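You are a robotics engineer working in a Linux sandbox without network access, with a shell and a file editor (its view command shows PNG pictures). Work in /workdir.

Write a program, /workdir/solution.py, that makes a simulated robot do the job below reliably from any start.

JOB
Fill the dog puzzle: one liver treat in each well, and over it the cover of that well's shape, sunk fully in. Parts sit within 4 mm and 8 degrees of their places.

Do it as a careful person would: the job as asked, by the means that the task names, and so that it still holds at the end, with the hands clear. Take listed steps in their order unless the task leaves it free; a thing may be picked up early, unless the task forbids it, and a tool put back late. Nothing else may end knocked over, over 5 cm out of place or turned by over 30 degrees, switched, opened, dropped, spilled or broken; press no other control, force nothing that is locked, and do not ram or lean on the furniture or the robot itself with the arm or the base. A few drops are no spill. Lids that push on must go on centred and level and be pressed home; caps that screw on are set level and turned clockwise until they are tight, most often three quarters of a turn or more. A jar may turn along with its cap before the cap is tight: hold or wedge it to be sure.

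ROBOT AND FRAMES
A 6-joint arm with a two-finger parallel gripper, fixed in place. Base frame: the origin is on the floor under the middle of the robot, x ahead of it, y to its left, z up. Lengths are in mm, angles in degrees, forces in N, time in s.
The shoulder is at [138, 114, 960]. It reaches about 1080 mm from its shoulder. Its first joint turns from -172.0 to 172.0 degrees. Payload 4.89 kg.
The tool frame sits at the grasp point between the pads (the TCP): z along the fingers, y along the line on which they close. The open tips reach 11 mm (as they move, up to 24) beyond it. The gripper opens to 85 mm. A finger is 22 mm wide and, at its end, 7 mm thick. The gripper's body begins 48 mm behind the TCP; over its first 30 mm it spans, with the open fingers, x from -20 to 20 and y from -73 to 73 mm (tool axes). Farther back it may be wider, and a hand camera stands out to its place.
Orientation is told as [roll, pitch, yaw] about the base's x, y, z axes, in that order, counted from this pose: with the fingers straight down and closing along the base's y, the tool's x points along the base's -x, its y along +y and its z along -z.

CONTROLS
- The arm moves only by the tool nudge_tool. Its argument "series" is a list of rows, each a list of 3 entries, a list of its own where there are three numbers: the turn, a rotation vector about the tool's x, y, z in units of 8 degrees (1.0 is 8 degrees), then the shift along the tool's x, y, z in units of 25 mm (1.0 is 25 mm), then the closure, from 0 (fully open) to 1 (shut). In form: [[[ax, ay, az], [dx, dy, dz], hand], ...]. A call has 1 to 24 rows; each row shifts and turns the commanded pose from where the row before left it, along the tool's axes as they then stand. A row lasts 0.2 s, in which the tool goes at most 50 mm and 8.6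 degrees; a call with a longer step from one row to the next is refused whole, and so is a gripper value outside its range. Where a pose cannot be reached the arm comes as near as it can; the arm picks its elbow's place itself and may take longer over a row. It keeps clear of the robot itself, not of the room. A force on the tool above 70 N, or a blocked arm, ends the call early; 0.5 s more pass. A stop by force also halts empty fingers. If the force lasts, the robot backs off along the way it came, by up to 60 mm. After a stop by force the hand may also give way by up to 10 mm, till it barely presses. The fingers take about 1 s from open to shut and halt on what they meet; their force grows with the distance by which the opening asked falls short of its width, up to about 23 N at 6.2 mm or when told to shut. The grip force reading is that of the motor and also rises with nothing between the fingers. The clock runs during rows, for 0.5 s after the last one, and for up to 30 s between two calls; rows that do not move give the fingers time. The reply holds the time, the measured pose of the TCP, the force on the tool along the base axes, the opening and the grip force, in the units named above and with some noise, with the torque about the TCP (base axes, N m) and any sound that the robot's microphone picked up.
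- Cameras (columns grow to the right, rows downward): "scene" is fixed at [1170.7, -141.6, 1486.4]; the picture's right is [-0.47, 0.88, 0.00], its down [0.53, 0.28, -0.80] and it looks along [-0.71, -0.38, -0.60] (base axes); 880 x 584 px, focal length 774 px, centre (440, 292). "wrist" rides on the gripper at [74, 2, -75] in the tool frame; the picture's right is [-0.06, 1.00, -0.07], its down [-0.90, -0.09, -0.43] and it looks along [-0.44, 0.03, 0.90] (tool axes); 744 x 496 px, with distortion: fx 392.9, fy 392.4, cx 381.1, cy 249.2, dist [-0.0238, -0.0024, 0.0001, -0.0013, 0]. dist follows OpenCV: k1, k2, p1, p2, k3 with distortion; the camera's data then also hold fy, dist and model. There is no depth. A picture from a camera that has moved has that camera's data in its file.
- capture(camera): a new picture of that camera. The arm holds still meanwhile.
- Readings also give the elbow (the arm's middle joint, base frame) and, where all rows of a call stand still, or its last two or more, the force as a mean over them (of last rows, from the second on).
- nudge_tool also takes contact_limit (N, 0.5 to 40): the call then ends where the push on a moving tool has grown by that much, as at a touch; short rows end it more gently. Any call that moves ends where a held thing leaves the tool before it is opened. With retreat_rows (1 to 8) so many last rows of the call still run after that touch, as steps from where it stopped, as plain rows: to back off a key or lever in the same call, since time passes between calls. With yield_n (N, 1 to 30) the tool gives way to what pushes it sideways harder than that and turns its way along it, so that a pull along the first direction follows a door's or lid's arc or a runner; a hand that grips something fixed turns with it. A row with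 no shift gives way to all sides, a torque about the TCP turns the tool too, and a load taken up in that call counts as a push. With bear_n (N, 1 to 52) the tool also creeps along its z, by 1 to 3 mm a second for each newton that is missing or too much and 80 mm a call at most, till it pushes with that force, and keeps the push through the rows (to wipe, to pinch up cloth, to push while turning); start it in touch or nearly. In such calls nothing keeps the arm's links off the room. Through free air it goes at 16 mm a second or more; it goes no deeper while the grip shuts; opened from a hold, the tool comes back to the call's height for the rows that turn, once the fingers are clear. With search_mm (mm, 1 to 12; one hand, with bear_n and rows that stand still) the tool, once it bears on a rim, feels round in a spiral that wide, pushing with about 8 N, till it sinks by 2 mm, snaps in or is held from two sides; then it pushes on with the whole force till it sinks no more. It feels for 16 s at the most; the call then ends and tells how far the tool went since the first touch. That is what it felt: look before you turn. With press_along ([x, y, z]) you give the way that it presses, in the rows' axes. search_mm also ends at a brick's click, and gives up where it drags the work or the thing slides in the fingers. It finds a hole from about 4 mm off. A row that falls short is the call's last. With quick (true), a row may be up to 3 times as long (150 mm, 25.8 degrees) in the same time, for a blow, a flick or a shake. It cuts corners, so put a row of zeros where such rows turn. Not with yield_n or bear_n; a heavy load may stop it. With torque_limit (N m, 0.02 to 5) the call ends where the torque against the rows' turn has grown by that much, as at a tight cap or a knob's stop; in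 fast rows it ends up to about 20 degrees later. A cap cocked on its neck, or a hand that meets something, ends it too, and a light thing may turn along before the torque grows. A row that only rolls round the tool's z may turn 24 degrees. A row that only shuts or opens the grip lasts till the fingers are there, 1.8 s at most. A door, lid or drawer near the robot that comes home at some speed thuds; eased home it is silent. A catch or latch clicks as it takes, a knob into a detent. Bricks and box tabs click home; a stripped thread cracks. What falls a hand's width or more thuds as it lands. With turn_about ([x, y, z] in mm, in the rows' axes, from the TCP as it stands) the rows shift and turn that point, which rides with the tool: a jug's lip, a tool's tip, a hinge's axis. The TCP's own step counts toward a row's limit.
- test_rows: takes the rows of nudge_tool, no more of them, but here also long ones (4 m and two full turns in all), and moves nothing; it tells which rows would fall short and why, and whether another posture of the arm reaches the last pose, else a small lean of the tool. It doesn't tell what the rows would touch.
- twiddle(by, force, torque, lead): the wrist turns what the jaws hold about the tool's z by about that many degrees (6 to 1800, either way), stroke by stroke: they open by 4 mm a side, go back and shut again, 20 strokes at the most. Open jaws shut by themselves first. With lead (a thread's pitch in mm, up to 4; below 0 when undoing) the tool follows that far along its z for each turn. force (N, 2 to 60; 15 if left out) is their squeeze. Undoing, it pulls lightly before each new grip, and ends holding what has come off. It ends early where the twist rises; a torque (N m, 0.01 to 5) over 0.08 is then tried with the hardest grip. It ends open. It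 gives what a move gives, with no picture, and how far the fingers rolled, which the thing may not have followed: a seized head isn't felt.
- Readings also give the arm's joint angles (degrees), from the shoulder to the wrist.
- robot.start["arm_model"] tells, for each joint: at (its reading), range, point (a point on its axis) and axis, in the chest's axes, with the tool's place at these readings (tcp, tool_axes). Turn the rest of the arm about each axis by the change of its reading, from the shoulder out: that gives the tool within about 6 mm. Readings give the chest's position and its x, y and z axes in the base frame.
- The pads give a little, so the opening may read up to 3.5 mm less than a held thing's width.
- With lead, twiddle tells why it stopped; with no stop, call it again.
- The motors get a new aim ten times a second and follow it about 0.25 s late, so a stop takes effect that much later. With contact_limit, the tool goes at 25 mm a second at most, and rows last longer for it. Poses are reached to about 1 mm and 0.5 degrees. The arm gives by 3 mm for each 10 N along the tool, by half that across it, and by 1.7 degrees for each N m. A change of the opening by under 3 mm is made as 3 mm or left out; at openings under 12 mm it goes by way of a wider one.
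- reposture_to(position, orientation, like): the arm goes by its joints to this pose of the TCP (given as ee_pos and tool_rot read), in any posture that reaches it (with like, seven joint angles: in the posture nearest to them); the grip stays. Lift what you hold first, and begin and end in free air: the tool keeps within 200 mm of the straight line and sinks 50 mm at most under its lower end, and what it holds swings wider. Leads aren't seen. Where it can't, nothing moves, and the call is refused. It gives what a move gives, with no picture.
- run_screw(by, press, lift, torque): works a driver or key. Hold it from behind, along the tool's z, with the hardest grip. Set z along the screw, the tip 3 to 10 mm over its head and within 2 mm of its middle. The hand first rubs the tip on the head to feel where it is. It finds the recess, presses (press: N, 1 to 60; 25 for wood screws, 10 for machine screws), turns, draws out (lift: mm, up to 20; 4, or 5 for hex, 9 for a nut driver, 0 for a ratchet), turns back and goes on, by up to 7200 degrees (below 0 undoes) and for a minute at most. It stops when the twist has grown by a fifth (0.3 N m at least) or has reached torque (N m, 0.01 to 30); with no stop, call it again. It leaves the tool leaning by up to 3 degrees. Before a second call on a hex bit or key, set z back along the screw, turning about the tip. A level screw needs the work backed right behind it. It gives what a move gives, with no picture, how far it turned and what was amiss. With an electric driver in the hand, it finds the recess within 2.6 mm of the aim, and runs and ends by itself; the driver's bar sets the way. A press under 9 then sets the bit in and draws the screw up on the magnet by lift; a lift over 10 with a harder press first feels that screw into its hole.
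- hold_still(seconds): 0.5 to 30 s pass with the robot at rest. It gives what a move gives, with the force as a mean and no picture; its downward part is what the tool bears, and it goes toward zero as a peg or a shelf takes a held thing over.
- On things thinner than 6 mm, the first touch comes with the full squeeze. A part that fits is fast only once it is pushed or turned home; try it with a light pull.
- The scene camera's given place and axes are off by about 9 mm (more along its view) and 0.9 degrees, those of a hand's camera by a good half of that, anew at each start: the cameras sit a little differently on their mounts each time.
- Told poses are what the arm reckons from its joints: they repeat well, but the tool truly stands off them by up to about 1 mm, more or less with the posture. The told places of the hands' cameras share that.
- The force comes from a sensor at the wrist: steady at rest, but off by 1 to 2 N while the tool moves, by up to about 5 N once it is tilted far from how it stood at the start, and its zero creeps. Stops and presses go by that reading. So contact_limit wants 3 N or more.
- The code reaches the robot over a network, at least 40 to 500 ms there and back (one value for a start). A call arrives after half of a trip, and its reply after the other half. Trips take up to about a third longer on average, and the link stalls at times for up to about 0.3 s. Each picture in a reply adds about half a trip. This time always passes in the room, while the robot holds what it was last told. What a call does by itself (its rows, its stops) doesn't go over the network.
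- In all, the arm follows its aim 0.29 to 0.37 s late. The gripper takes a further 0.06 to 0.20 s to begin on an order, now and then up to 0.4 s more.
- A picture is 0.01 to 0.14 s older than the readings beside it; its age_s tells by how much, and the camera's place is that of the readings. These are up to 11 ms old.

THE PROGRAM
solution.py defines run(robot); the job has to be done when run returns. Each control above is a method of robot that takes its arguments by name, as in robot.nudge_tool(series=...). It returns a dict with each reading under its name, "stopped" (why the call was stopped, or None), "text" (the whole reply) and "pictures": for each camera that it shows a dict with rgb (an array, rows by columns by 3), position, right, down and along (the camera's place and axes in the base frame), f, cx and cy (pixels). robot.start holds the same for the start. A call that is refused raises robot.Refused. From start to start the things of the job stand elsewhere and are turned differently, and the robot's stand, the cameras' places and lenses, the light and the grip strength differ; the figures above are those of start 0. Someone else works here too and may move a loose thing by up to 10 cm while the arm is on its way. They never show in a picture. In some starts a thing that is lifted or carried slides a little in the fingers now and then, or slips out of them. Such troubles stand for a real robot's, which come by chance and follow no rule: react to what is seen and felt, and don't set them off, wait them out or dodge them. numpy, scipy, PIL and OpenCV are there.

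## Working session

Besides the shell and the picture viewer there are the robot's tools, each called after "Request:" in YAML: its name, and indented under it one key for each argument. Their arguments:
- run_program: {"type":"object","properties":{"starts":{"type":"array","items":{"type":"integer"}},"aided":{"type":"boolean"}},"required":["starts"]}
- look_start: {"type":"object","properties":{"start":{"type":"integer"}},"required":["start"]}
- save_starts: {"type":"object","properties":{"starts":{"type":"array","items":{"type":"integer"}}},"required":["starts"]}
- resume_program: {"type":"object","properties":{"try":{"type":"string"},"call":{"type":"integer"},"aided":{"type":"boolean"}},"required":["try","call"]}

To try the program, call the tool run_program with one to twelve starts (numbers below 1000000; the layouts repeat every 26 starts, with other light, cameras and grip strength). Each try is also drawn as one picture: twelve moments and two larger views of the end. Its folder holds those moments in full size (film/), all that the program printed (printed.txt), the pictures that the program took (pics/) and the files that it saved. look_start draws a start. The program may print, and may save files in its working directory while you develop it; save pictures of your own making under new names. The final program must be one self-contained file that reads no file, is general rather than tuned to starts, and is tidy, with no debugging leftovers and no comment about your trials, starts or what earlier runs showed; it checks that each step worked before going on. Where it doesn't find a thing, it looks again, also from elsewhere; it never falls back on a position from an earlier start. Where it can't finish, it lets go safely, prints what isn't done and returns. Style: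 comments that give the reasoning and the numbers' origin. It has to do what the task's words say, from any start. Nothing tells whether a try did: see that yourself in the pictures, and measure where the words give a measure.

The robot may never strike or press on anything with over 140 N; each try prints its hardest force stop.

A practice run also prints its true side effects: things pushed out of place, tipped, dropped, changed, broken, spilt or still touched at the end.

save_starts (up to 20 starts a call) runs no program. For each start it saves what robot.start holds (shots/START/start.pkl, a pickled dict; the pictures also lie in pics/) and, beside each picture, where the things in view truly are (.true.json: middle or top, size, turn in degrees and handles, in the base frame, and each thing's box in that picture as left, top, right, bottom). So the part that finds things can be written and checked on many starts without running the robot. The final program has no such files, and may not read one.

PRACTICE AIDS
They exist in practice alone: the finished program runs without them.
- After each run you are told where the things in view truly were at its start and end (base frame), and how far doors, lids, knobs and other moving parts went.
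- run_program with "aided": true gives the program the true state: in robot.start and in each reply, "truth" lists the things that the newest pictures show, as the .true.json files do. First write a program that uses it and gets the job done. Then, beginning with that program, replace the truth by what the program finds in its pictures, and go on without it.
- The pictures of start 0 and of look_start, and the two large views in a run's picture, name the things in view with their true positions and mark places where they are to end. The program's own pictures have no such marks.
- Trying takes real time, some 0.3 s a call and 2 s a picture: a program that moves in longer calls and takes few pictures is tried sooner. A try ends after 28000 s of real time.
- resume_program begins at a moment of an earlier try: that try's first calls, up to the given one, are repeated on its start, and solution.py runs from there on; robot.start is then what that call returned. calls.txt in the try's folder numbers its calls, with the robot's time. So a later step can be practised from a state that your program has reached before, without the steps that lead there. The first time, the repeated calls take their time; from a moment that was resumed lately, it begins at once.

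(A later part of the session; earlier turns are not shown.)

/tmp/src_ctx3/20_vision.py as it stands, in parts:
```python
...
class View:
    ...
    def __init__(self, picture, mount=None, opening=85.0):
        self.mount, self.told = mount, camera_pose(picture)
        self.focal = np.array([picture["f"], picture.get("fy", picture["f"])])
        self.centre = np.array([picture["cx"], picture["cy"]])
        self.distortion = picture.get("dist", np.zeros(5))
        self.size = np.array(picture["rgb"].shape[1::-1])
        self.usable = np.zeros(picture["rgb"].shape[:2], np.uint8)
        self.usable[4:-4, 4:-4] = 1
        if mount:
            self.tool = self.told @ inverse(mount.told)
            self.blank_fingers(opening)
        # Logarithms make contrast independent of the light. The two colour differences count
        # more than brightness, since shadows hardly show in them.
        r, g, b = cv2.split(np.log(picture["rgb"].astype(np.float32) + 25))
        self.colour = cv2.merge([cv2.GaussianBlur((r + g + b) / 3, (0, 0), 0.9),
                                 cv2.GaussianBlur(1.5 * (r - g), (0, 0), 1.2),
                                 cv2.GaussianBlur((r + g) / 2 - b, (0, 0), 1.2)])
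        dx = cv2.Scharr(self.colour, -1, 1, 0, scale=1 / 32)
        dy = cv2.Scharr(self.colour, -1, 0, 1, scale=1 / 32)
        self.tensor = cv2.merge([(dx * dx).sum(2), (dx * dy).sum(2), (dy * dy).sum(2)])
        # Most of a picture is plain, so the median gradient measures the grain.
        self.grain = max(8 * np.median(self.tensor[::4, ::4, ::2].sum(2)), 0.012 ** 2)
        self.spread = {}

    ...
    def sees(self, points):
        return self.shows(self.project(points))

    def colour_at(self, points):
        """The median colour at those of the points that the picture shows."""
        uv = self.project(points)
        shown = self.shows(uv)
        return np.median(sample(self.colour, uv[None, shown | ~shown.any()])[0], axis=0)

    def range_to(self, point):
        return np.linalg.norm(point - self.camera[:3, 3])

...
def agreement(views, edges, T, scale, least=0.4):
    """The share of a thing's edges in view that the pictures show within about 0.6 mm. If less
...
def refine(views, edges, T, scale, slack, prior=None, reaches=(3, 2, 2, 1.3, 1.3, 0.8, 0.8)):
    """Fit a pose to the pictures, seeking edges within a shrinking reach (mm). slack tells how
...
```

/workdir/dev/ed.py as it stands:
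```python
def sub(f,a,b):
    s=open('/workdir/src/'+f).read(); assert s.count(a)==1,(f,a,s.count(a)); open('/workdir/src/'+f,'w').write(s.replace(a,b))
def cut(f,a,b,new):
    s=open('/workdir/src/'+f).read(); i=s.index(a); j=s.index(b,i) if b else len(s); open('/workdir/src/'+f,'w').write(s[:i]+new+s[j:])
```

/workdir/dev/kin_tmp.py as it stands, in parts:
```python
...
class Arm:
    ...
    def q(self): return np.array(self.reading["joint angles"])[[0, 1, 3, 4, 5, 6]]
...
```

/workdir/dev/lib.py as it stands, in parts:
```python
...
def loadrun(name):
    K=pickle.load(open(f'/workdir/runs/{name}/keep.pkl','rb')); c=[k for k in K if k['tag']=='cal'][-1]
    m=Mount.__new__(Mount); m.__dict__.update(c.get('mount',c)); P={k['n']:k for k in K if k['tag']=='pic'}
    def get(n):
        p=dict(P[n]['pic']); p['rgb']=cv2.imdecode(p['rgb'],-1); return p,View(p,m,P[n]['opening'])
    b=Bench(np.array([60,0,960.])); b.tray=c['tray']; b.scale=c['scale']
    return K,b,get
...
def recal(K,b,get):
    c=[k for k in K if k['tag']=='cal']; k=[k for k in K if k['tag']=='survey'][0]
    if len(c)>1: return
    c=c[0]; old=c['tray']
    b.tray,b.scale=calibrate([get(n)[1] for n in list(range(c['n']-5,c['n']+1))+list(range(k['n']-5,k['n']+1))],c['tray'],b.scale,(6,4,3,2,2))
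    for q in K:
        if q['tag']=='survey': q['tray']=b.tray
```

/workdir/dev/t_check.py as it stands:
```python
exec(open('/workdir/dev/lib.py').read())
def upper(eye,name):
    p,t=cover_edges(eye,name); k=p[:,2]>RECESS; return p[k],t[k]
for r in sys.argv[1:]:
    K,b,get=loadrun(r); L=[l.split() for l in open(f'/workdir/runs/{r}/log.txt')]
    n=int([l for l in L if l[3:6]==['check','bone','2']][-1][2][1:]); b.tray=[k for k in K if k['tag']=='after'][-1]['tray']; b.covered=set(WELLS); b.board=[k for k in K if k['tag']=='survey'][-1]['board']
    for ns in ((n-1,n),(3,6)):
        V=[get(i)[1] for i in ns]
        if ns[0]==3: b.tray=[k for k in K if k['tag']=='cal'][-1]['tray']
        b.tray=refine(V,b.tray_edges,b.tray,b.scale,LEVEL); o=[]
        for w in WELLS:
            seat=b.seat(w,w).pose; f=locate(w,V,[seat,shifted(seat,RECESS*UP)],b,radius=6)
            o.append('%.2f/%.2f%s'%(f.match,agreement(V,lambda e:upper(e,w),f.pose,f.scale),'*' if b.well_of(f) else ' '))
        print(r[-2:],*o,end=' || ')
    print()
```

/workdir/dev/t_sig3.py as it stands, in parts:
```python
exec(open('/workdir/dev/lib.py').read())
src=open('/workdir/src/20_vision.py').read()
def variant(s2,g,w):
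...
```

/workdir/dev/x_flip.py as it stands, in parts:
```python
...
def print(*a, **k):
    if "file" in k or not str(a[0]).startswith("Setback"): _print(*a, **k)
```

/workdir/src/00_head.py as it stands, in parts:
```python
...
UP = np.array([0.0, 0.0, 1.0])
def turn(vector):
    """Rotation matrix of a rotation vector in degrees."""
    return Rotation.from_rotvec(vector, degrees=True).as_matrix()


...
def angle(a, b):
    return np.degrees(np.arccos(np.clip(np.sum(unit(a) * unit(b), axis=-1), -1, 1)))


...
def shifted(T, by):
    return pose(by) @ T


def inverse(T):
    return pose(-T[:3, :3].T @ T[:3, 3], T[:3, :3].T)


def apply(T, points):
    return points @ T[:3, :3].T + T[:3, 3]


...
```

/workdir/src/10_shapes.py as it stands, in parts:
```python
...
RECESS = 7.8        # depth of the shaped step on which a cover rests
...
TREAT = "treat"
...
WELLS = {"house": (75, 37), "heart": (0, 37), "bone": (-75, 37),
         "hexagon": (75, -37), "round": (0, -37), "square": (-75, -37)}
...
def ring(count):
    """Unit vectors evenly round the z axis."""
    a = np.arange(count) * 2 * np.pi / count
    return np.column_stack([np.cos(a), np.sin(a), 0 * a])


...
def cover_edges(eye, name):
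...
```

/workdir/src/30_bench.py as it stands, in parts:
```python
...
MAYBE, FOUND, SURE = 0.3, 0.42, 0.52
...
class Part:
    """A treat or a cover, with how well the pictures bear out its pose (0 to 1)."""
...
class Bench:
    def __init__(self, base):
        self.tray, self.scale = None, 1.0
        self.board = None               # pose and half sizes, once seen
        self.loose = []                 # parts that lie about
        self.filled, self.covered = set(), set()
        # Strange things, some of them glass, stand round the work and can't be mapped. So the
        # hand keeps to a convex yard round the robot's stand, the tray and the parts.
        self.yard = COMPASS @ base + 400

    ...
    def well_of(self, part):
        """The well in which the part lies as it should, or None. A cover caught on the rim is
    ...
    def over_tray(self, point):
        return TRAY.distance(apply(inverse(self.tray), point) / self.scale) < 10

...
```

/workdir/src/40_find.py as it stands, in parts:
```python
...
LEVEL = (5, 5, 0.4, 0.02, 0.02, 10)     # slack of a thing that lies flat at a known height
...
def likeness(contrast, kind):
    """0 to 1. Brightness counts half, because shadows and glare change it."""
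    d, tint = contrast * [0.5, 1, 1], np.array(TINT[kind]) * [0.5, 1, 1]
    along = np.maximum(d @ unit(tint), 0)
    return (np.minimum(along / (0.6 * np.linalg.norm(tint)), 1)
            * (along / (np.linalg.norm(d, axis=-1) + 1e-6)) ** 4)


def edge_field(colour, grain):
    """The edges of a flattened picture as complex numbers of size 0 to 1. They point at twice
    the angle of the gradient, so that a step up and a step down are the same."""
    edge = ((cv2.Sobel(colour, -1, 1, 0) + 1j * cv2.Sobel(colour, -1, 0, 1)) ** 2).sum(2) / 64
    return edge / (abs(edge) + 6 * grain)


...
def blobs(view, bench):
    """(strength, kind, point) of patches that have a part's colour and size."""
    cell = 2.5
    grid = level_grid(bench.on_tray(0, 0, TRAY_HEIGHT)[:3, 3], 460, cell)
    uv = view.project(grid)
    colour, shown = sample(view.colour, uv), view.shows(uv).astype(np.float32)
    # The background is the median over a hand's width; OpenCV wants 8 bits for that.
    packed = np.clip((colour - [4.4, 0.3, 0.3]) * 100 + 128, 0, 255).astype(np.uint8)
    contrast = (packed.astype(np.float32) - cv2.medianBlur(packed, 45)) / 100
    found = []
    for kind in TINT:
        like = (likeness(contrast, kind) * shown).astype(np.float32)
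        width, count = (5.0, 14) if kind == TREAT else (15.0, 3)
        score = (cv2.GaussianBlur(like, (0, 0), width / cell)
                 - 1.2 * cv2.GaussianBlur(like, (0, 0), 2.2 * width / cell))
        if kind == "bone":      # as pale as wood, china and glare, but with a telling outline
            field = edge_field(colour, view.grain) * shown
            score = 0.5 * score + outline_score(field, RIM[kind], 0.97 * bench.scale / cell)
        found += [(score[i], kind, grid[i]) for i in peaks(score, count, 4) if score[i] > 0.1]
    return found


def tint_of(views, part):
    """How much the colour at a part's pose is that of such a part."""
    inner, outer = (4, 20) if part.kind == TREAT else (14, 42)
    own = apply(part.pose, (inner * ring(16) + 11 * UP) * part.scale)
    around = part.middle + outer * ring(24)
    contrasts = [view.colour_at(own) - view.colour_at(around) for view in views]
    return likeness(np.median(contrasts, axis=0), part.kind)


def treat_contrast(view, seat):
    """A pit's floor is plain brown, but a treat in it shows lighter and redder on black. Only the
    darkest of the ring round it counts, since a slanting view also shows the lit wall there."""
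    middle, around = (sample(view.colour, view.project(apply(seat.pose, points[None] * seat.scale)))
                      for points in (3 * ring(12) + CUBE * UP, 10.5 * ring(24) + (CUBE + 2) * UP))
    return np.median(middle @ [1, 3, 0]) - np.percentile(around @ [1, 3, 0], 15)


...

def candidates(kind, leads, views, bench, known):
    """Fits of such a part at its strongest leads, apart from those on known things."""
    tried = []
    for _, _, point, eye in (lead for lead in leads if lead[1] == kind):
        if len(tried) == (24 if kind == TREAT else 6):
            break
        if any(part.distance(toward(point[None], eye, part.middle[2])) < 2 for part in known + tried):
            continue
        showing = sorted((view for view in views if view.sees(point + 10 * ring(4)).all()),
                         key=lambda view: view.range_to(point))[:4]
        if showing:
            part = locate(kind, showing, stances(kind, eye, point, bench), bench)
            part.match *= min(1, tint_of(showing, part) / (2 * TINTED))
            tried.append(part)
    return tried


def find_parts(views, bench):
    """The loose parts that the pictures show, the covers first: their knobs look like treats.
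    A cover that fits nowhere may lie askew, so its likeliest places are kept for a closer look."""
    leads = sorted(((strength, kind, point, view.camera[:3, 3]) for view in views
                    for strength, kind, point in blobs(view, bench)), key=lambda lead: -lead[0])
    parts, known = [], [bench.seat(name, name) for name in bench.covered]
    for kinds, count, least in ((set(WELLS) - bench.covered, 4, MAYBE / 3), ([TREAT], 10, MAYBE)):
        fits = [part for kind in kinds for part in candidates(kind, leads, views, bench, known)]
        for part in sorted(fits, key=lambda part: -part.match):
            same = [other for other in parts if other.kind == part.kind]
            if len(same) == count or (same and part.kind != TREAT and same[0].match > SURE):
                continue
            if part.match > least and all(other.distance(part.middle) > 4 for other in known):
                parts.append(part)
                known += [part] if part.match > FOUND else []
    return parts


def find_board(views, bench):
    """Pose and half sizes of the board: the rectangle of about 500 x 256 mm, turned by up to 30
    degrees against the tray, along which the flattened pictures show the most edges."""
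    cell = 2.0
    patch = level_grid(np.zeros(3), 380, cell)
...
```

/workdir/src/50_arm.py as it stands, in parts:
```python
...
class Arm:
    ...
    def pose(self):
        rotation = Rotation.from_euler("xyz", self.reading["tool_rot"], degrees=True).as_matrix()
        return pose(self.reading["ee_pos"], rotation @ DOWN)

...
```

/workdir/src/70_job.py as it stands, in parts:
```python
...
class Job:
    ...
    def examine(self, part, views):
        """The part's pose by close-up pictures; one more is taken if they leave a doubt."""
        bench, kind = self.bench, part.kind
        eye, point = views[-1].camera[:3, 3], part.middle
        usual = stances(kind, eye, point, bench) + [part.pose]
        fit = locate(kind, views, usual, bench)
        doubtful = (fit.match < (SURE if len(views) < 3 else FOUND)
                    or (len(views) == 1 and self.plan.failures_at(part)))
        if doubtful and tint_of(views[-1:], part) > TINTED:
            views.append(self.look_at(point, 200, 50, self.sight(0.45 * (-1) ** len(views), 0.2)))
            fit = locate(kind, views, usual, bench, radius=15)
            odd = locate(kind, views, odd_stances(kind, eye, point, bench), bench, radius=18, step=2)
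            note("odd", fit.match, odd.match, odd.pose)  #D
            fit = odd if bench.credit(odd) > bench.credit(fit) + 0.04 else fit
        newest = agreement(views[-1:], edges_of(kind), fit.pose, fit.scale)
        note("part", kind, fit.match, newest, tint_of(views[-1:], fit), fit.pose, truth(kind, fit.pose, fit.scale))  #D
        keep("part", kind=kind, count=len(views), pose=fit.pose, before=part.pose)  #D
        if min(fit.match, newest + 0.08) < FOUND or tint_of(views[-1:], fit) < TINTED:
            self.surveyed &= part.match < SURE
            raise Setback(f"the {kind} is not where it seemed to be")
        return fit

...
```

```bash
cd /workdir; python3 - <<'E'
exec(open('dev/ed.py').read())
f='20_vision.py'
cut(f,"        # Logarithms make contrast","        self.tensor = ",'''        # Logarithms make contrast independent of the light. For edges the two colour differences
        # count more than brightness: they have less grain, and shadows hardly show in them.
        r, g, b = cv2.split(np.log(picture["rgb"].astype(np.float32) + 25))
        self.colour = cv2.merge([cv2.GaussianBlur((r + g + b) / 3, (0, 0), 0.9),
                                 cv2.GaussianBlur(1.5 * (r - g), (0, 0), 1.4),
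                                 cv2.GaussianBlur((r + g) / 2 - b, (0, 0), 1.4)])
        dx, dy = (cv2.Scharr(self.colour * np.float32([1, 1, 2]), -1, *order, scale=1 / 32)
                  for order in ((1, 0), (0, 1)))
''')
sub(f,"max(8 * np.median","max(5 * np.median")
E
sed -n 48,64p src/20_vision.py; cd dev; cat > t_x.py <<'E'
exec(open('/workdir/dev/lib.py').read())
out=[]
for r in sorted(glob.glob('/workdir/runs/02[0457]_*'))+sorted(glob.glob('/workdir/runs/019_*')):
    r=os.path.basename(r); K,b,get=loadrun(r); P={k['n']:k for k in K if k['tag']=='pic'}; b.board=[k for k in K if k['tag']=='survey'][0]['board']; C={0:[],1:[]}; O=[]
    for k in [k for k in K if k['tag']=='part' and k['count']==2 and k['kind']==TREAT and not b.over_tray(k['pose'][:3,3])]:
        p=Part(TREAT,k['pose'],b.scale); v=get(k['n'])[1]
        if min([np.linalg.norm(t['centre']-p.middle) for t in P[k['n']]['truth'] if t['name']=='liver treat']+[99])>9: continue
        own=v.colour_at(apply(p.pose,(4*ring(16)+11*UP)*p.scale)); C[p.pose[2,3]<b.table+5].append(own-v.colour_at(p.middle+20*ring(24))); O.append(own)
    print(r[9:],'own',np.mean(O,0),np.std(O,0),'board',np.median(C[0],0) if C[0] else '', 'table',np.median(C[1],0) if C[1] else '')
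E
python3 t_x.py
```

```text
        self.usable[4:-4, 4:-4] = 1
        if mount:
            self.tool = self.told @ inverse(mount.told)
            self.blank_fingers(opening)
        # Logarithms make contrast independent of the light. For edges the two colour differences
        # count more than brightness: they have less grain, and shadows hardly show in them.
        r, g, b = cv2.split(np.log(picture["rgb"].astype(np.float32) + 25))
        self.colour = cv2.merge([cv2.GaussianBlur((r + g + b) / 3, (0, 0), 0.9),
                                 cv2.GaussianBlur(1.5 * (r - g), (0, 0), 1.4),
                                 cv2.GaussianBlur((r + g) / 2 - b, (0, 0), 1.4)])
        dx, dy = (cv2.Scharr(self.colour * np.float32([1, 1, 2]), -1, *order, scale=1 / 32)
                  for order in ((1, 0), (0, 1)))
        self.tensor = cv2.merge([(dx * dx).sum(2), (dx * dy).sum(2), (dy * dy).sum(2)])
        # Most of a picture is plain, so the median gradient measures the grain.
        self.grain = max(5 * np.median(self.tensor[::4, ::4, ::2].sum(2)), 0.012 ** 2)
        self.spread = {}

28 own [4.14 0.35 0.45] [0.03 0.01 0.01] board [-0.31  0.28  0.15] table 
30 own [4.24 0.66 0.46] [0.04 0.01 0.01] board [-0.37  0.37  0.13] table [-0.07  0.34  0.08]
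33 own [4.06 0.51 0.57] [0.03 0.01 0.02] board [-0.61  0.3   0.19] table [-0.14  0.25  0.16]
34 own [4.21 0.49 0.34] [0.03 0.01 0.01] board [-0.44  0.2   0.02] table [-0.14  0.24  0.14]
35 own [4.15 0.67 0.3 ] [0.03 0.01 0.01] board [-0.4   0.44  0.  ] table [-0.14  0.37  0.06]
36 own [4.26 0.62 0.39] [0.05 0.01 0.02] board [-0.31  0.37  0.13] table [-0.23  0.35  0.05]
55 own [4.35 0.56 0.48] [0.02 0.01 0.01] board [-0.46  0.32  0.14] table [-0.11  0.36  0.11]
56 own [4.18 0.58 0.58] [0.03 0.02 0.02] board [-0.26  0.38  0.19] table [-0.1   0.33  0.24]
57 own [4.23 0.73 0.51] [0.07 0.   0.01] board [-0.41  0.4   0.16] table [-0.26  0.44  0.2 ]
58 own [4.26 0.66 0.42] [0.04 0.01 0.01] board [-0.28  0.39  0.12] table [-0.36  0.41  0.02]
61 own [4.17 0.53 0.34] [0.04 0.01 0.01] board [-0.41  0.35  0.06] table [-0.14  0.32 -0.07]
62 own [4.14 0.63 0.69] [0.04 0.02 0.01] board [-0.36  0.36  0.18] table [-0.12  0.35  0.3 ]
53 own [4.17 0.46 0.48] [0.03 0.01 0.01] board [-0.42  0.17  0.19] table [-0.27  0.21  0.12]
63 own [4.21 0.46 0.41] [0.15 0.01 0.01] board [-0.37  0.16  0.01] table [-0.14  0.1   0.12]
105 own [4.21 0.47 0.39] [0.03 0.01 0.  ] board [-0.35  0.14  0.12] table [-0.26  0.34  0.09]
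107 own [4.19 0.68 0.46] [0.03 0.01 0.01] board [-0.35  0.35  0.1 ] table [-0.15  0.36  0.17]
132 own [4.19 0.57 0.45] [0.03 0.01 0.01] board [-0.38  0.27  0.11] table 
193 own [4.09 0.51 0.4 ] [0.07 0.02 0.01] board [-0.35  0.31  0.12] table [-0.35  0.19  0.16]
26 own [4.22 0.61 0.33] [0.03 0.01 0.01] board [-0.23  0.46  0.06] table [-0.01  0.46  0.08]
27 own [4.3  0.51 0.32] [0.03 0.01 0.01] board [-0.27  0.29 -0.07] table [-0.24  0.24 -0.05]
31 own [4.21 0.62 0.45] [0.03 0.01 0.01] board [-0.28  0.2   0.13] table [-0.27  0.28  0.23]
36 own [4.23 0.61 0.39] [0.01 0.02 0.02] board [-0.3   0.36  0.13] table [-0.24  0.36  0.05]
37 own [4.15 0.42 0.34] [0.07 0.01 0.01] board [-0.39  0.19  0.01] table [-0.41  0.12  0.07]
38 own [4.15 0.61 0.55] [0.03 0.02 0.02] board [-0.36  0.4   0.03] table [-0.33  0.37  0.23]
```

```bash
cd /workdir; python3 - <<'E'
exec(open('dev/ed.py').read())
f='40_find.py'
sub(f,'''def edge_field(colour, grain):''','''def liver_likeness(colour, bench):
    """0 to 1. The treats share one hue to about 0.02, so once that is known they can be told even
    from a table that is nearly as red."""
    if bench.liver is None:
        return 0.0
    return np.exp(-np.sum(((colour - bench.liver)[..., 1:] / 0.08) ** 2, axis=-1))


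def edge_field(colour, grain):''')
sub(f,'''        like = (likeness(contrast, kind) * shown).astype(np.float32)
''','''        like = likeness(contrast, kind) + (liver_likeness(colour, bench) if kind == TREAT else 0)
        like = (like * shown).astype(np.float32)
''')
cut(f,'def tint_of(','def treat_contrast','''def colours_of(views, part):
    """The colour at a part's pose, and how that stands out from the ground round it."""
    inner, outer = (4, 20) if part.kind == TREAT else (14, 42)
    face = apply(part.pose, (inner * ring(16) + 11 * UP) * part.scale)
    own, around = (np.array([view.colour_at(points) for view in views])
                   for points in (face, part.middle + outer * ring(24)))
    return np.median(own, axis=0), np.median(own - around, axis=0)


def tint_of(views, part, bench):
    """How much the colour at a part's pose is that of such a part."""
    own, contrast = colours_of(views, part)
    if part.kind == TREAT and bench.liver is not None:
        return max(liver_likeness(own, bench), likeness(contrast, TREAT) / 4)
    return likeness(contrast, part.kind)


''')
sub(f,'''def candidates(kind,''','''def nearest_views(views, point):
    return sorted((view for view in views if view.sees(point + 10 * ring(4)).all()),
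                  key=lambda view: view.range_to(point))[:4]


def candidates(kind,''')
sub(f,'''        showing = sorted((view for view in views if view.sees(point + 10 * ring(4)).all()),
                         key=lambda view: view.range_to(point))[:4]
        if showing:''','''        showing = nearest_views(views, point)
        if showing:''')
sub(f,"tint_of(showing, part) /","tint_of(showing, part, bench) /")
sub(f,'''                known += [part] if part.match > FOUND else []
    return parts
''','''                known += [part] if part.match > FOUND else []
    livers = [colours_of([view], part)[0] for part in parts if part.kind == TREAT and part.match > SURE
              for view in nearest_views(views, part.middle)]
    if bench.liver is None and len(livers) > 2:
        bench.liver = np.median(livers, axis=0)
        return find_parts(views, bench)
    return parts
''')
sub('30_bench.py','''        self.filled, self.covered''','''        self.liver = None               # the treats' colour, once seen
        self.filled, self.covered''')
s=open('src/70_job.py').read().replace('tint_of(views[-1:], part)','tint_of(views[-1:], part, bench)').replace('tint_of(views[-1:], fit)','tint_of(views[-1:], fit, bench)'); open('src/70_job.py','w').write(s)
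E
cd dev; cat > t_false.py <<'E'
exec(open('/workdir/dev/lib.py').read())
for r in sys.argv[1:]:
    K,b,get=loadrun(r); recal(K,b,get); P={k['n']:k for k in K if k['tag']=='pic'}
    S=[k for k in K if k['tag']=='survey']
    for k in (S[:8] if r.endswith('63') else S[:1]):
        b.tray=k['tray']; b.board=k['board']; b.covered=k['covered']
        ns=range(k['n']-k['count']+1,k['n']+1); V=[get(n)[1] for n in ns]
        T=[t for n in ns for t in P[n]['truth']]; good=[];bad=[]
        for p in find_parts(V,b):
            if p.kind!=TREAT or b.well_of(p): continue
            d=min([np.linalg.norm((t['centre']-p.middle)) for t in T if t['name']=='liver treat']+[99])
            (good if d<9 else bad).append('%d/%d%s'%(100*p.match,100*tint_of(nearest_views(V,p.middle) or V,p,b),'w'*int(b.over_tray(p.middle))))
        print(r[9:],*good,'|',*bad,end=' ',flush=True)
        if k is not S[0]: print(); continue
        print('close',sorted(int(100*liver_likeness(colours_of([get(q['n'])[1]],Part(TREAT,q['pose'],b.scale))[0],b)) for q in K if q['tag']=='part' and q['kind']==TREAT and not b.over_tray(q['pose'][:3,3]))[:6])
E
(python3 t_false.py 025_start63 027_start193 024_start57 027_start105 027_start107 > /tmp/a.txt & python3 t_false.py 025_start53 024_start55 024_start56 024_start58 024_start61 024_start62 019_start26 019_start37 019_start38 020_start36 020_start35 020_start34 027_start132 > /tmp/b.txt; wait); cat /tmp/a.txt /tmp/b.txt
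```

```text
63 67/95 67/97 58/99 48/98 46/99 43/97 | 32/37w close [0, 0, 0, 84, 86, 90]
63 66/97 53/99 52/95 50/91 | 40/54w 35/67 34/43 
63 51/99 47/99 46/97 | 42/59w 37/65 
63 49/85 48/96 42/98 | 38/47w 
63 51/94 48/95 | 47/68w 39/73w 39/41w 36/48w 
63 50/97 47/93 | 43/45w 40/60w 
63 54/97 48/88 | 39/52w 36/74w 
63 50/90 | 46/84w 39/73w 
193 84/94 84/95 81/99 77/98 67/99 62/99 | 45/63 33/37 close [89, 92, 92, 92, 93, 95]
57 81/99 79/99 75/99 73/99 68/95 60/96 | close [96, 96, 98, 98, 98, 99]
105 76/98 75/91 75/99 70/98 68/99 66/99 | 33/85 close [93, 94, 96, 97, 98, 99]
107 78/99 77/97 77/84 69/98 66/99 64/97 | close [79, 84, 85, 94, 97, 97]
53 81/99 80/79 80/99 66/99 65/97 56/99 | 32/61 close [76, 80, 92, 94, 96, 96]
55 85/99 83/88 82/99 70/99 70/98 65/99 | close [86, 89, 95, 96, 97, 98]
56 84/96 84/98 83/81 81/99 79/99 77/93 | close [66, 69, 94, 96, 97, 98]
58 79/87 78/97 75/98 74/99 69/99 61/97 | close [79, 90, 91, 92, 92, 93]
61 84/99 82/90 81/98 81/99 67/99 63/99 | close [92, 96, 96, 98, 98, 98]
62 85/99 85/98 85/99 80/65 78/99 72/99 | 31/23 close [52, 59, 93, 96, 98, 98]
26 86/100 86/95 86/97 85/99 80/98 79/86 | close [82, 82, 88, 93, 97, 97]
37 82/93 76/99 74/98 68/95 64/99 54/97 | close [1, 89, 94, 94, 95, 97]
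38 79/98 79/92 78/91 75/83 69/83 67/99 | close [51, 61, 70, 71, 73, 78]
36 74/96 74/97 72/97 65/94 59/99 52/80 | close [66, 87, 88, 93, 97, 98]
35 89/99 88/99 85/83 85/99 74/99 71/99 | close [76, 83, 86, 96, 97, 98]
34 77/91 76/99 75/99 74/99 69/99 67/99 | close [92, 96, 98, 98, 98, 98]
132 89/97 86/96 85/88 85/95 84/99 84/99 | close [86, 93, 94, 97, 97, 98]
```

```bash
cd /workdir/dev; python3 t_check.py 025_start63 027_start193 025_start53 020_start36 019_start37 027_start105 024_start62
```

```text
63 0.44/0.37  0.48/0.45* 0.56/0.62* 0.44/0.48* 0.48/0.50* 0.53/0.58* || 63 0.67/0.67  0.59/0.59  0.45/0.56  0.56/0.64  0.54/0.63* 0.45/0.57* || 
93 0.54/0.63* 0.57/0.57* 0.58/0.70* 0.61/0.71* 0.64/0.69* 0.64/0.74* || 93 0.40/0.42  0.47/0.44  0.32/0.35* 0.35/0.35  0.43/0.42  0.40/0.38  || 
53 0.50/0.43  0.50/0.50* 0.60/0.67* 0.51/0.63  0.56/0.58* 0.49/0.55* || 53 0.56/0.56  0.47/0.56  0.43/0.56  0.66/0.65  0.58/0.61  0.49/0.59  || 
36 0.47/0.40  0.53/0.51* 0.53/0.61* 0.48/0.51* 0.52/0.53* 0.59/0.63* || 36 0.40/0.45  0.48/0.44  0.38/0.39* 0.37/0.39  0.44/0.42  0.37/0.35  || 
37 0.48/0.54* 0.54/0.54* 0.60/0.72* 0.60/0.64* 0.67/0.72* 0.62/0.68* || 37 0.36/0.29  0.40/0.43* 0.30/0.35* 0.36/0.35* 0.46/0.44  0.41/0.45  || 
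05 0.63/0.57  0.48/0.48* 0.63/0.70* 0.54/0.62  0.55/0.58* 0.52/0.60* || 05 0.38/0.31  0.43/0.43  0.32/0.40  0.28/0.33  0.45/0.45  0.42/0.50  || 
62 0.48/0.41  0.54/0.55* 0.61/0.75* 0.65/0.70* 0.56/0.61* 0.61/0.68* || 62 0.40/0.38  0.43/0.41  0.30/0.33* 0.36/0.34* 0.47/0.41  0.38/0.39  || 
```

```bash
cd /workdir; cat src/00_head.py src/50_arm.py
```

```text
"""Fill the dog puzzle: a liver treat in each well, then the matching cover over it."""
from collections import Counter, namedtuple
from functools import cached_property, lru_cache
from itertools import product

import cv2
import numpy as np
from scipy.spatial.transform import Rotation

UP = np.array([0.0, 0.0, 1.0])


def turn(vector):
    """Rotation matrix of a rotation vector in degrees."""
    return Rotation.from_rotvec(vector, degrees=True).as_matrix()


def turn_of(matrix):
    """Rotation vector, in degrees, of a rotation matrix."""
    return Rotation.from_matrix(matrix).as_rotvec(degrees=True)


def unit(v):
    return v / (np.linalg.norm(v, axis=-1, keepdims=True) + 1e-12)


def angle(a, b):
    return np.degrees(np.arccos(np.clip(np.sum(unit(a) * unit(b), axis=-1), -1, 1)))


def pose(position=(0, 0, 0), rotation=np.eye(3)):
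    """A pose as a 4 x 4 matrix."""
    T = np.eye(4)
    T[:3, :3], T[:3, 3] = rotation, position
    return T


def yawed(degrees):
    return pose(rotation=turn(UP * degrees))


def shifted(T, by):
    return pose(by) @ T


def inverse(T):
    return pose(-T[:3, :3].T @ T[:3, 3], T[:3, :3].T)


def apply(T, points):
    return points @ T[:3, :3].T + T[:3, 3]


def gap(A, B):
    """Distance and angle between two poses."""
    return (np.linalg.norm(A[:3, 3] - B[:3, 3]),
            np.linalg.norm(turn_of(A[:3, :3].T @ B[:3, :3])))



# ----------------------------------------------------------------------------------------------
# The arm.
# ----------------------------------------------------------------------------------------------
DOWN = np.diag([-1.0, 1.0, -1.0])   # the tool's axes at roll, pitch and yaw zero
X, Y = np.eye(3)[:2]
WIDE = 85.0
CAMERA = np.array([86, 0, -90])     # the middle of the hand camera's body, in the tool frame


class Setback(Exception):
    """A step did not work out; the hand is made safe and the step is tried anew."""


class Kinematics:
    """The arm's joints in closed form, elbow up: much of the work lies at the end of its reach,
    so that thousands of poses have to be weighed."""

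    def __init__(self, start):
        model = start["arm_model"]
        point, axis = np.array(model["point"]), np.array(model["axis"])
        side = axis[1]
        self.base = point[0] + start["chest position"]
        self.upper = np.linalg.norm(np.cross(point[3] - point[1], side))
        self.fore = np.linalg.norm(np.cross(point[4] - point[3], side))
        self.offset = (point[5] - point[0]) @ side
        self.wrist = abs((point[6] - point[5]) @ axis[5])
        self.hand = (np.array(model["tcp"]) - point[5]) @ axis[6]
        # Keep off the stops, the straight elbow and the straight wrist.
        self.limits = np.delete(model["range"], 2, axis=0) + [3, -3]
        self.limits[2, 0], self.limits[4] = 9, (25, 155)

    def joints(self, T):
        """The six joint angles for a pose of the tool, or None if it is out of reach."""
        x, y, z = T[:3, :3].T
        p = T[:3, 3] - self.hand * z - self.base
        radius = np.hypot(p[0], p[1])
        if radius < 2 * self.offset:
            return None
        pan = np.arctan2(p[1], p[0]) - np.arcsin(self.offset / radius)
        out = np.array([np.cos(pan), np.sin(pan), 0])
        pitch = np.arctan2(z @ out, -z[2])
        link = out * np.cos(pitch) + UP * np.sin(pitch)
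        a, h = (p - self.wrist * link) @ out, p[2] - self.wrist * link[2]
        c = (a * a + h * h - self.upper ** 2 - self.fore ** 2) / (2 * self.upper * self.fore)
        if abs(c) > 1:
            return None
        elbow = np.arccos(c)
        lift = np.arctan2(a, h) - np.arctan2(self.fore * np.sin(elbow), self.upper + self.fore * c)
        q = np.degrees([pan, lift, elbow, lift + elbow + pitch,
                        np.arccos(np.clip(z[1] * out[0] - z[0] * out[1], -1, 1)),
                        np.arctan2(link @ y, -link @ x)])
        return q if np.all((q >= self.limits[:, 0]) & (q <= self.limits[:, 1])) else None

    def chain(self, q):
        """The tool's pose at these joint angles, and points along the forearm and the wrist."""
        pan, lift, elbow, wrist, swing, roll = np.radians(q)
        out = np.array([np.cos(pan), np.sin(pan), 0])
        side = np.array([-out[1], out[0], 0])
        pitch = wrist - lift - elbow
        link = out * np.cos(pitch) + UP * np.sin(pitch)
        z = side * np.cos(swing) + (out * np.sin(pitch) - UP * np.cos(pitch)) * np.sin(swing)
        x = -link * np.cos(roll) - np.cross(z, link) * np.sin(roll)
        forearm = self.fore * (out * np.sin(lift + elbow) + UP * np.cos(lift + elbow))
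        first = self.base + self.upper * (out * np.sin(lift) + UP * np.cos(lift)) + forearm
        second = first + self.offset * side
        tool = pose(second + self.wrist * link + self.hand * z, np.column_stack([x, np.cross(z, x), z]))
        return tool, np.array([first - forearm / 3, first, (first + second) / 2, second])

    def outward(self, T):
        return unit((T[:3, 3] - self.base) * [1, 1, 0])


@lru_cache(maxsize=None)
def hand_shape(opening):
    """The hand in the tool frame, as points on the fingers and balls for the rest: (points, radii)."""
    inner, tip = opening / 2, tip_reach(opening)
    knuckle = max(63 + opening / 10, inner + 32)
    back = np.array([(11, inner, tip), (11, inner + 7.5, tip), (12, inner + 17, tip - 20),
                     (14, inner + 26, tip - 40), (20, inner + 28, tip - 46),
                     (14, knuckle, tip - 58), (14, knuckle, tip - 70)])
    back = np.vstack([np.linspace(a, b, 4) for a, b in zip(back, back[1:])])
    fingers = np.vstack([back * [x, y, 1] for x in np.linspace(-1, 1, 5) for y in (1, -1)])
    # The gripper's body, the force sensor and the last joint; the plug box; the camera.
    balls = np.array([(0, 0, -88, 44), (0, 0, -135, 44), (0, 0, -185, 44), (0, 0, -245, 55),
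                      (-42, 0, -86, 30), (*CAMERA, 26)])
    return np.vstack([fingers, balls[:, :3]]), np.r_[np.zeros(len(fingers)), balls[:, 3]]


def between(A, B, share):
    return pose(A[:3, 3] + share * (B[:3, 3] - A[:3, 3]),
                turn(share * turn_of(B[:3, :3] @ A[:3, :3].T)) @ A[:3, :3])


def paced(route):
    """Poses along route(0 to 1), a row apart, that speed up and slow down over three rows."""
    shares = np.linspace(0, 1, 41)
    poses = [route(share) for share in shares]
    # A row may go 50 mm and 8.6 degrees; the rest is left for the route's bends.
    effort = np.cumsum([0] + [max(np.divide(gap(a, b), (42, 7.2))) for a, b in zip(poses, poses[1:])])
    count = int(effort[-1]) + 4
    speed = np.minimum(1, np.minimum(np.arange(1, count + 1), np.arange(count, 0, -1)) / 4)
    return [route(share)
            for share in np.interp(np.cumsum(speed) / speed.sum() * effort[-1], effort, shares)]


class Arm:
    def __init__(self, robot):
        self.robot, self.reading = robot, robot.start
        self.kinematics = Kinematics(robot.start)
        self.aim = self.pose            # rows count from the commanded pose, which isn't told
        self.closure = 0.0

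    @property
    def pose(self):
        rotation = Rotation.from_euler("xyz", self.reading["tool_rot"], degrees=True).as_matrix()
        return pose(self.reading["ee_pos"], rotation @ DOWN)

    @property
    def joints(self):
        return np.delete(self.reading["joint angles"], 2)

    @property
    def opening(self):
        return self.reading["opening"]

    @property
    def gripping(self):
        """Empty fingers come to within a millimetre of the opening asked, and then bear no force."""
        short = self.opening - WIDE * (1 - self.closure)
        return self.opening > 8 and (short > 1.2 or self.reading["gripper_force"] > 1.2)

    def follow(self, path, **options):
        """Go through the poses, one a row. Returns why that was cut short, or None."""
        for first in range(0, len(path), 24):
            rows = []
            for T in path[first:first + 24]:
                step, self.aim = inverse(self.aim) @ T, T
                rows.append([(turn_of(step[:3, :3]) / 8).tolist(), (step[:3, 3] / 25).tolist(),
                             self.closure])
            try:
                self.reading = self.robot.nudge_tool(series=rows, **options)
            except self.robot.Refused as refusal:
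                self.aim = self.pose
                raise Setback(f"a move was refused ({refusal})")
            if self.reading["stopped"] or "bear_n" in options:
                self.aim = self.pose
                return self.reading["stopped"]
        # The joints stick by some 0.5 mm, at random: only a lasting difference is taken over.
        self.aim = between(self.aim, self.pose, 0.25 if gap(self.aim, self.pose)[0] < 4 else 1)
        return None

    def glide(self, route):
        stopped = self.follow(paced(route))
        if stopped:
            raise Setback(stopped.split(";")[0])

    def move(self, goal):
        start = self.aim
        self.glide(lambda share: between(start, goal, share))

    def lower(self, goal, last, force=4.0):
        """Go to the goal, but stop at a touch; returns whether there was one. From goal + last it
        goes straight, at 10 mm/s: a stop comes 0.3 s late, and so the push stays under 10 N."""
        start, above = self.aim, shifted(goal, last)
        count, slow = int(max(np.divide(gap(start, above), (5, 4)))) + 1, int(np.linalg.norm(last) / 2)
        path = [between(start, above, (k + 1) / count) for k in range(count)]
        path += [between(above, goal, (k + 1) / slow) for k in range(slow)]
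        stopped = self.follow(path, contact_limit=force)
        if stopped and "force" not in stopped:
            raise Setback(stopped.split(";")[0])
        return bool(stopped)

    def press(self, force, **options):
        """Bear straight down."""
        self.follow([self.aim] * 8, bear_n=force, press_along=(-self.aim[2, :3]).tolist(), **options)

    def grip(self, opening):
        self.closure = float(np.clip(1 - opening / WIDE, 0, 1))
        self.follow([self.aim])
```

```bash
cd /workdir/dev; grep -H " check " ../runs/0{19,2?}_*/log.txt | grep -v " t0$" | cut -c8-140 | head -20; cat > t_check.py <<'E'
exec(open('/workdir/dev/lib.py').read())
def upper(eye,name):
    p,t=cover_edges(eye,name); k=p[:,2]>RECESS; return p[k],t[k]
def fit(w,V,b):
    seat=b.seat(w,w).pose; e=lambda eye:upper(eye,w)
    st=[seat,shifted(seat,RECESS*UP)]+[seat@pose(RECESS/2*UP,turn(9*a)) for a in ring(6)]
    F=[refine(V,e,T,b.scale,(2,2,3,10,10,5)) for T in st]
    return max((Part(w,T,b.scale,agreement(V,e,T,b.scale)) for T in F),key=lambda p:p.match)
for r in sys.argv[1:]:
    K,b,get=loadrun(r); recal(K,b,get); L=[l.split() for l in open(f'/workdir/runs/{r}/log.txt')]; cal=b.tray
    n=int([l for l in L if l[3:6]==['check','bone','2']][-1][2][1:]); b.board=[k for k in K if k['tag']=='survey'][-1]['board']; c=[k for k in K if k['tag']=='cal'][0]['n']
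    def show(w,V):
        f=fit(w,V,b); o=inverse(b.seat(w,w).pose)@f.pose
        return '%d/%d:%.1f,%.0f%s'%(100*f.match,100*tint_of(V,f,b),o[2,3],angle(o[:3,2],UP),'*' if b.well_of(f) else ' ')
    b.covered=set(WELLS)
    for ns in ((n-1,n),(c-4,c-1))+(((72,73),) if r.endswith('105') else ()):
        V=[get(i)[1] for i in ns]; b.tray=refine(V,b.tray_edges,cal,b.scale,LEVEL)
        print(r[9:],ns,*[show(w,V) for w in WELLS])
    o=[]
    for l in L:
        if l[3]=='check' and l[5]=='1':
            V=[get(int(l[2][1:]))[1]]; b.tray=refine(V,b.tray_edges,cal,b.scale,LEVEL); o.append(show(l[4],V))
    print('   single',*o)
E
python3 t_check.py 025_start63 027_start193 025_start53 020_start36 019_start37 027_start105 024_start62
```

```text
/027_start105/log.txt: 385 c206 p71 check hexagon 1 0.72 <-0.1 2.1 3.7 y-0.5 t9.3> TRUE [-0.00 0.70 3.50] dy-1 t9
/027_start105/log.txt: 393 c210 p73 check hexagon 2 0.64 <-0.1 2.2 4.2 y-0.6 t9.8> TRUE [0.00 1.00 3.50] dy-1 t9
63 (310, 311) 53/93:-1.2,4* 45/85:-0.4,2* 62/16:-0.3,0* 50/81:-0.4,6  51/84:-1.3,6  60/88:-2.4,6 
63 (6, 9) 40/0:0.0,6  45/0:-1.0,8  42/0:-2.6,4  48/0:-1.0,10  49/0:-1.4,10  44/0:-1.8,7 
   single 61/92:2.8,4  66/85:3.1,4  68/17:0.1,0* 63/79:1.6,5* 68/85:1.4,3* 62/91:-0.1,0*
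193 (88, 89) 61/97:0.6,0* 56/94:0.7,0* 70/81:0.6,0* 71/91:0.4,0* 70/95:0.1,1* 75/96:0.6,0*
193 (3, 6) 48/0:-1.8,6  45/0:-1.0,10  42/0:-1.1,5  42/0:-1.2,5  47/0:1.9,15  50/0:-1.7,6 
   single 70/97:0.6,0* 73/94:2.3,1* 77/76:0.0,0* 72/91:0.7,0* 77/96:4.0,1  83/96:6.1,3 
53 (112, 113) 49/90:1.2,2* 51/85:-0.0,1* 67/9:-0.2,1* 63/83:-0.7,7  59/82:0.1,1* 54/81:-0.1,1*
53 (7, 10) 48/0:-1.8,10  43/0:0.1,8  38/0:-1.2,7  41/0:-1.2,6  47/0:0.8,13  47/0:-1.7,8 
   single 72/89:2.7,1  68/86:2.4,1* 70/9:0.0,0* 69/85:2.0,1* 68/85:0.5,0* 71/82:0.2,1*
36 (103, 104) 48/93:-0.0,0* 53/88:0.1,1* 61/0:-0.0,0* 50/84:-0.2,1* 53/83:-0.6,0* 63/86:0.0,0*
36 (3, 6) 46/0:-1.7,8  44/0:1.9,11  44/0:-0.5,10  44/0:-1.5,8  47/0:0.6,13  45/0:-1.8,7 
   single 64/93:4.0,1  67/87:7.0,1  69/1:-0.4,1* 65/84:2.1,1* 73/85:3.8,2  63/90:3.6,5 
37 (108, 109) 54/96:0.5,0* 55/88:0.4,0* 70/25:0.5,0* 64/84:0.5,0* 72/83:0.1,1* 69/87:0.4,1*
37 (3, 6) 35/0:7.4,9  43/0:-0.5,4* 42/0:-1.8,7  48/0:-0.8,9  48/0:-0.3,10  46/0:-1.1,8 
   single 68/95:0.2,0* 78/89:0.7,0* 77/29:-0.1,0* 70/87:0.5,0* 79/85:3.5,1  74/89:0.7,1*
105 (101, 102) 57/92:3.8,1  48/89:0.3,0* 70/16:-0.0,1* 67/89:0.2,10  56/86:-0.6,0* 59/84:-0.5,0*
105 (3, 6) 42/0:-1.4,8  43/0:0.0,8  37/0:-1.7,6  44/0:-1.8,6  45/0:0.7,13  46/0:-2.1,6 
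105 (72, 73) 72/93:0.6,1* 68/53:0.2,1* 65/45:-0.9,0* 65/93:4.1,10  34/0:-2.3,2* 29/0:-0.2,7 
   single 73/94:5.1,2  74/89:0.9,0* 73/18:0.6,0* 68/92:4.0,10  69/92:1.8,1* 73/81:4.7,3  68/86:4.7,2 
62 (91, 92) 53/99:1.1,0* 55/96:0.7,1* 74/72:0.5,0* 71/97:0.9,0* 61/95:0.1,1* 69/97:0.8,1*
62 (3, 6) 41/0:7.2,8  46/0:3.7,15  40/0:-0.6,9  45/0:-0.4,9  46/0:-0.1,10  42/0:-1.3,8 
   single 75/99:1.3,0* 76/96:1.4,1* 81/72:-0.2,0* 80/98:1.6,0* 71/94:-0.6,1* 77/99:1.3,0*
```

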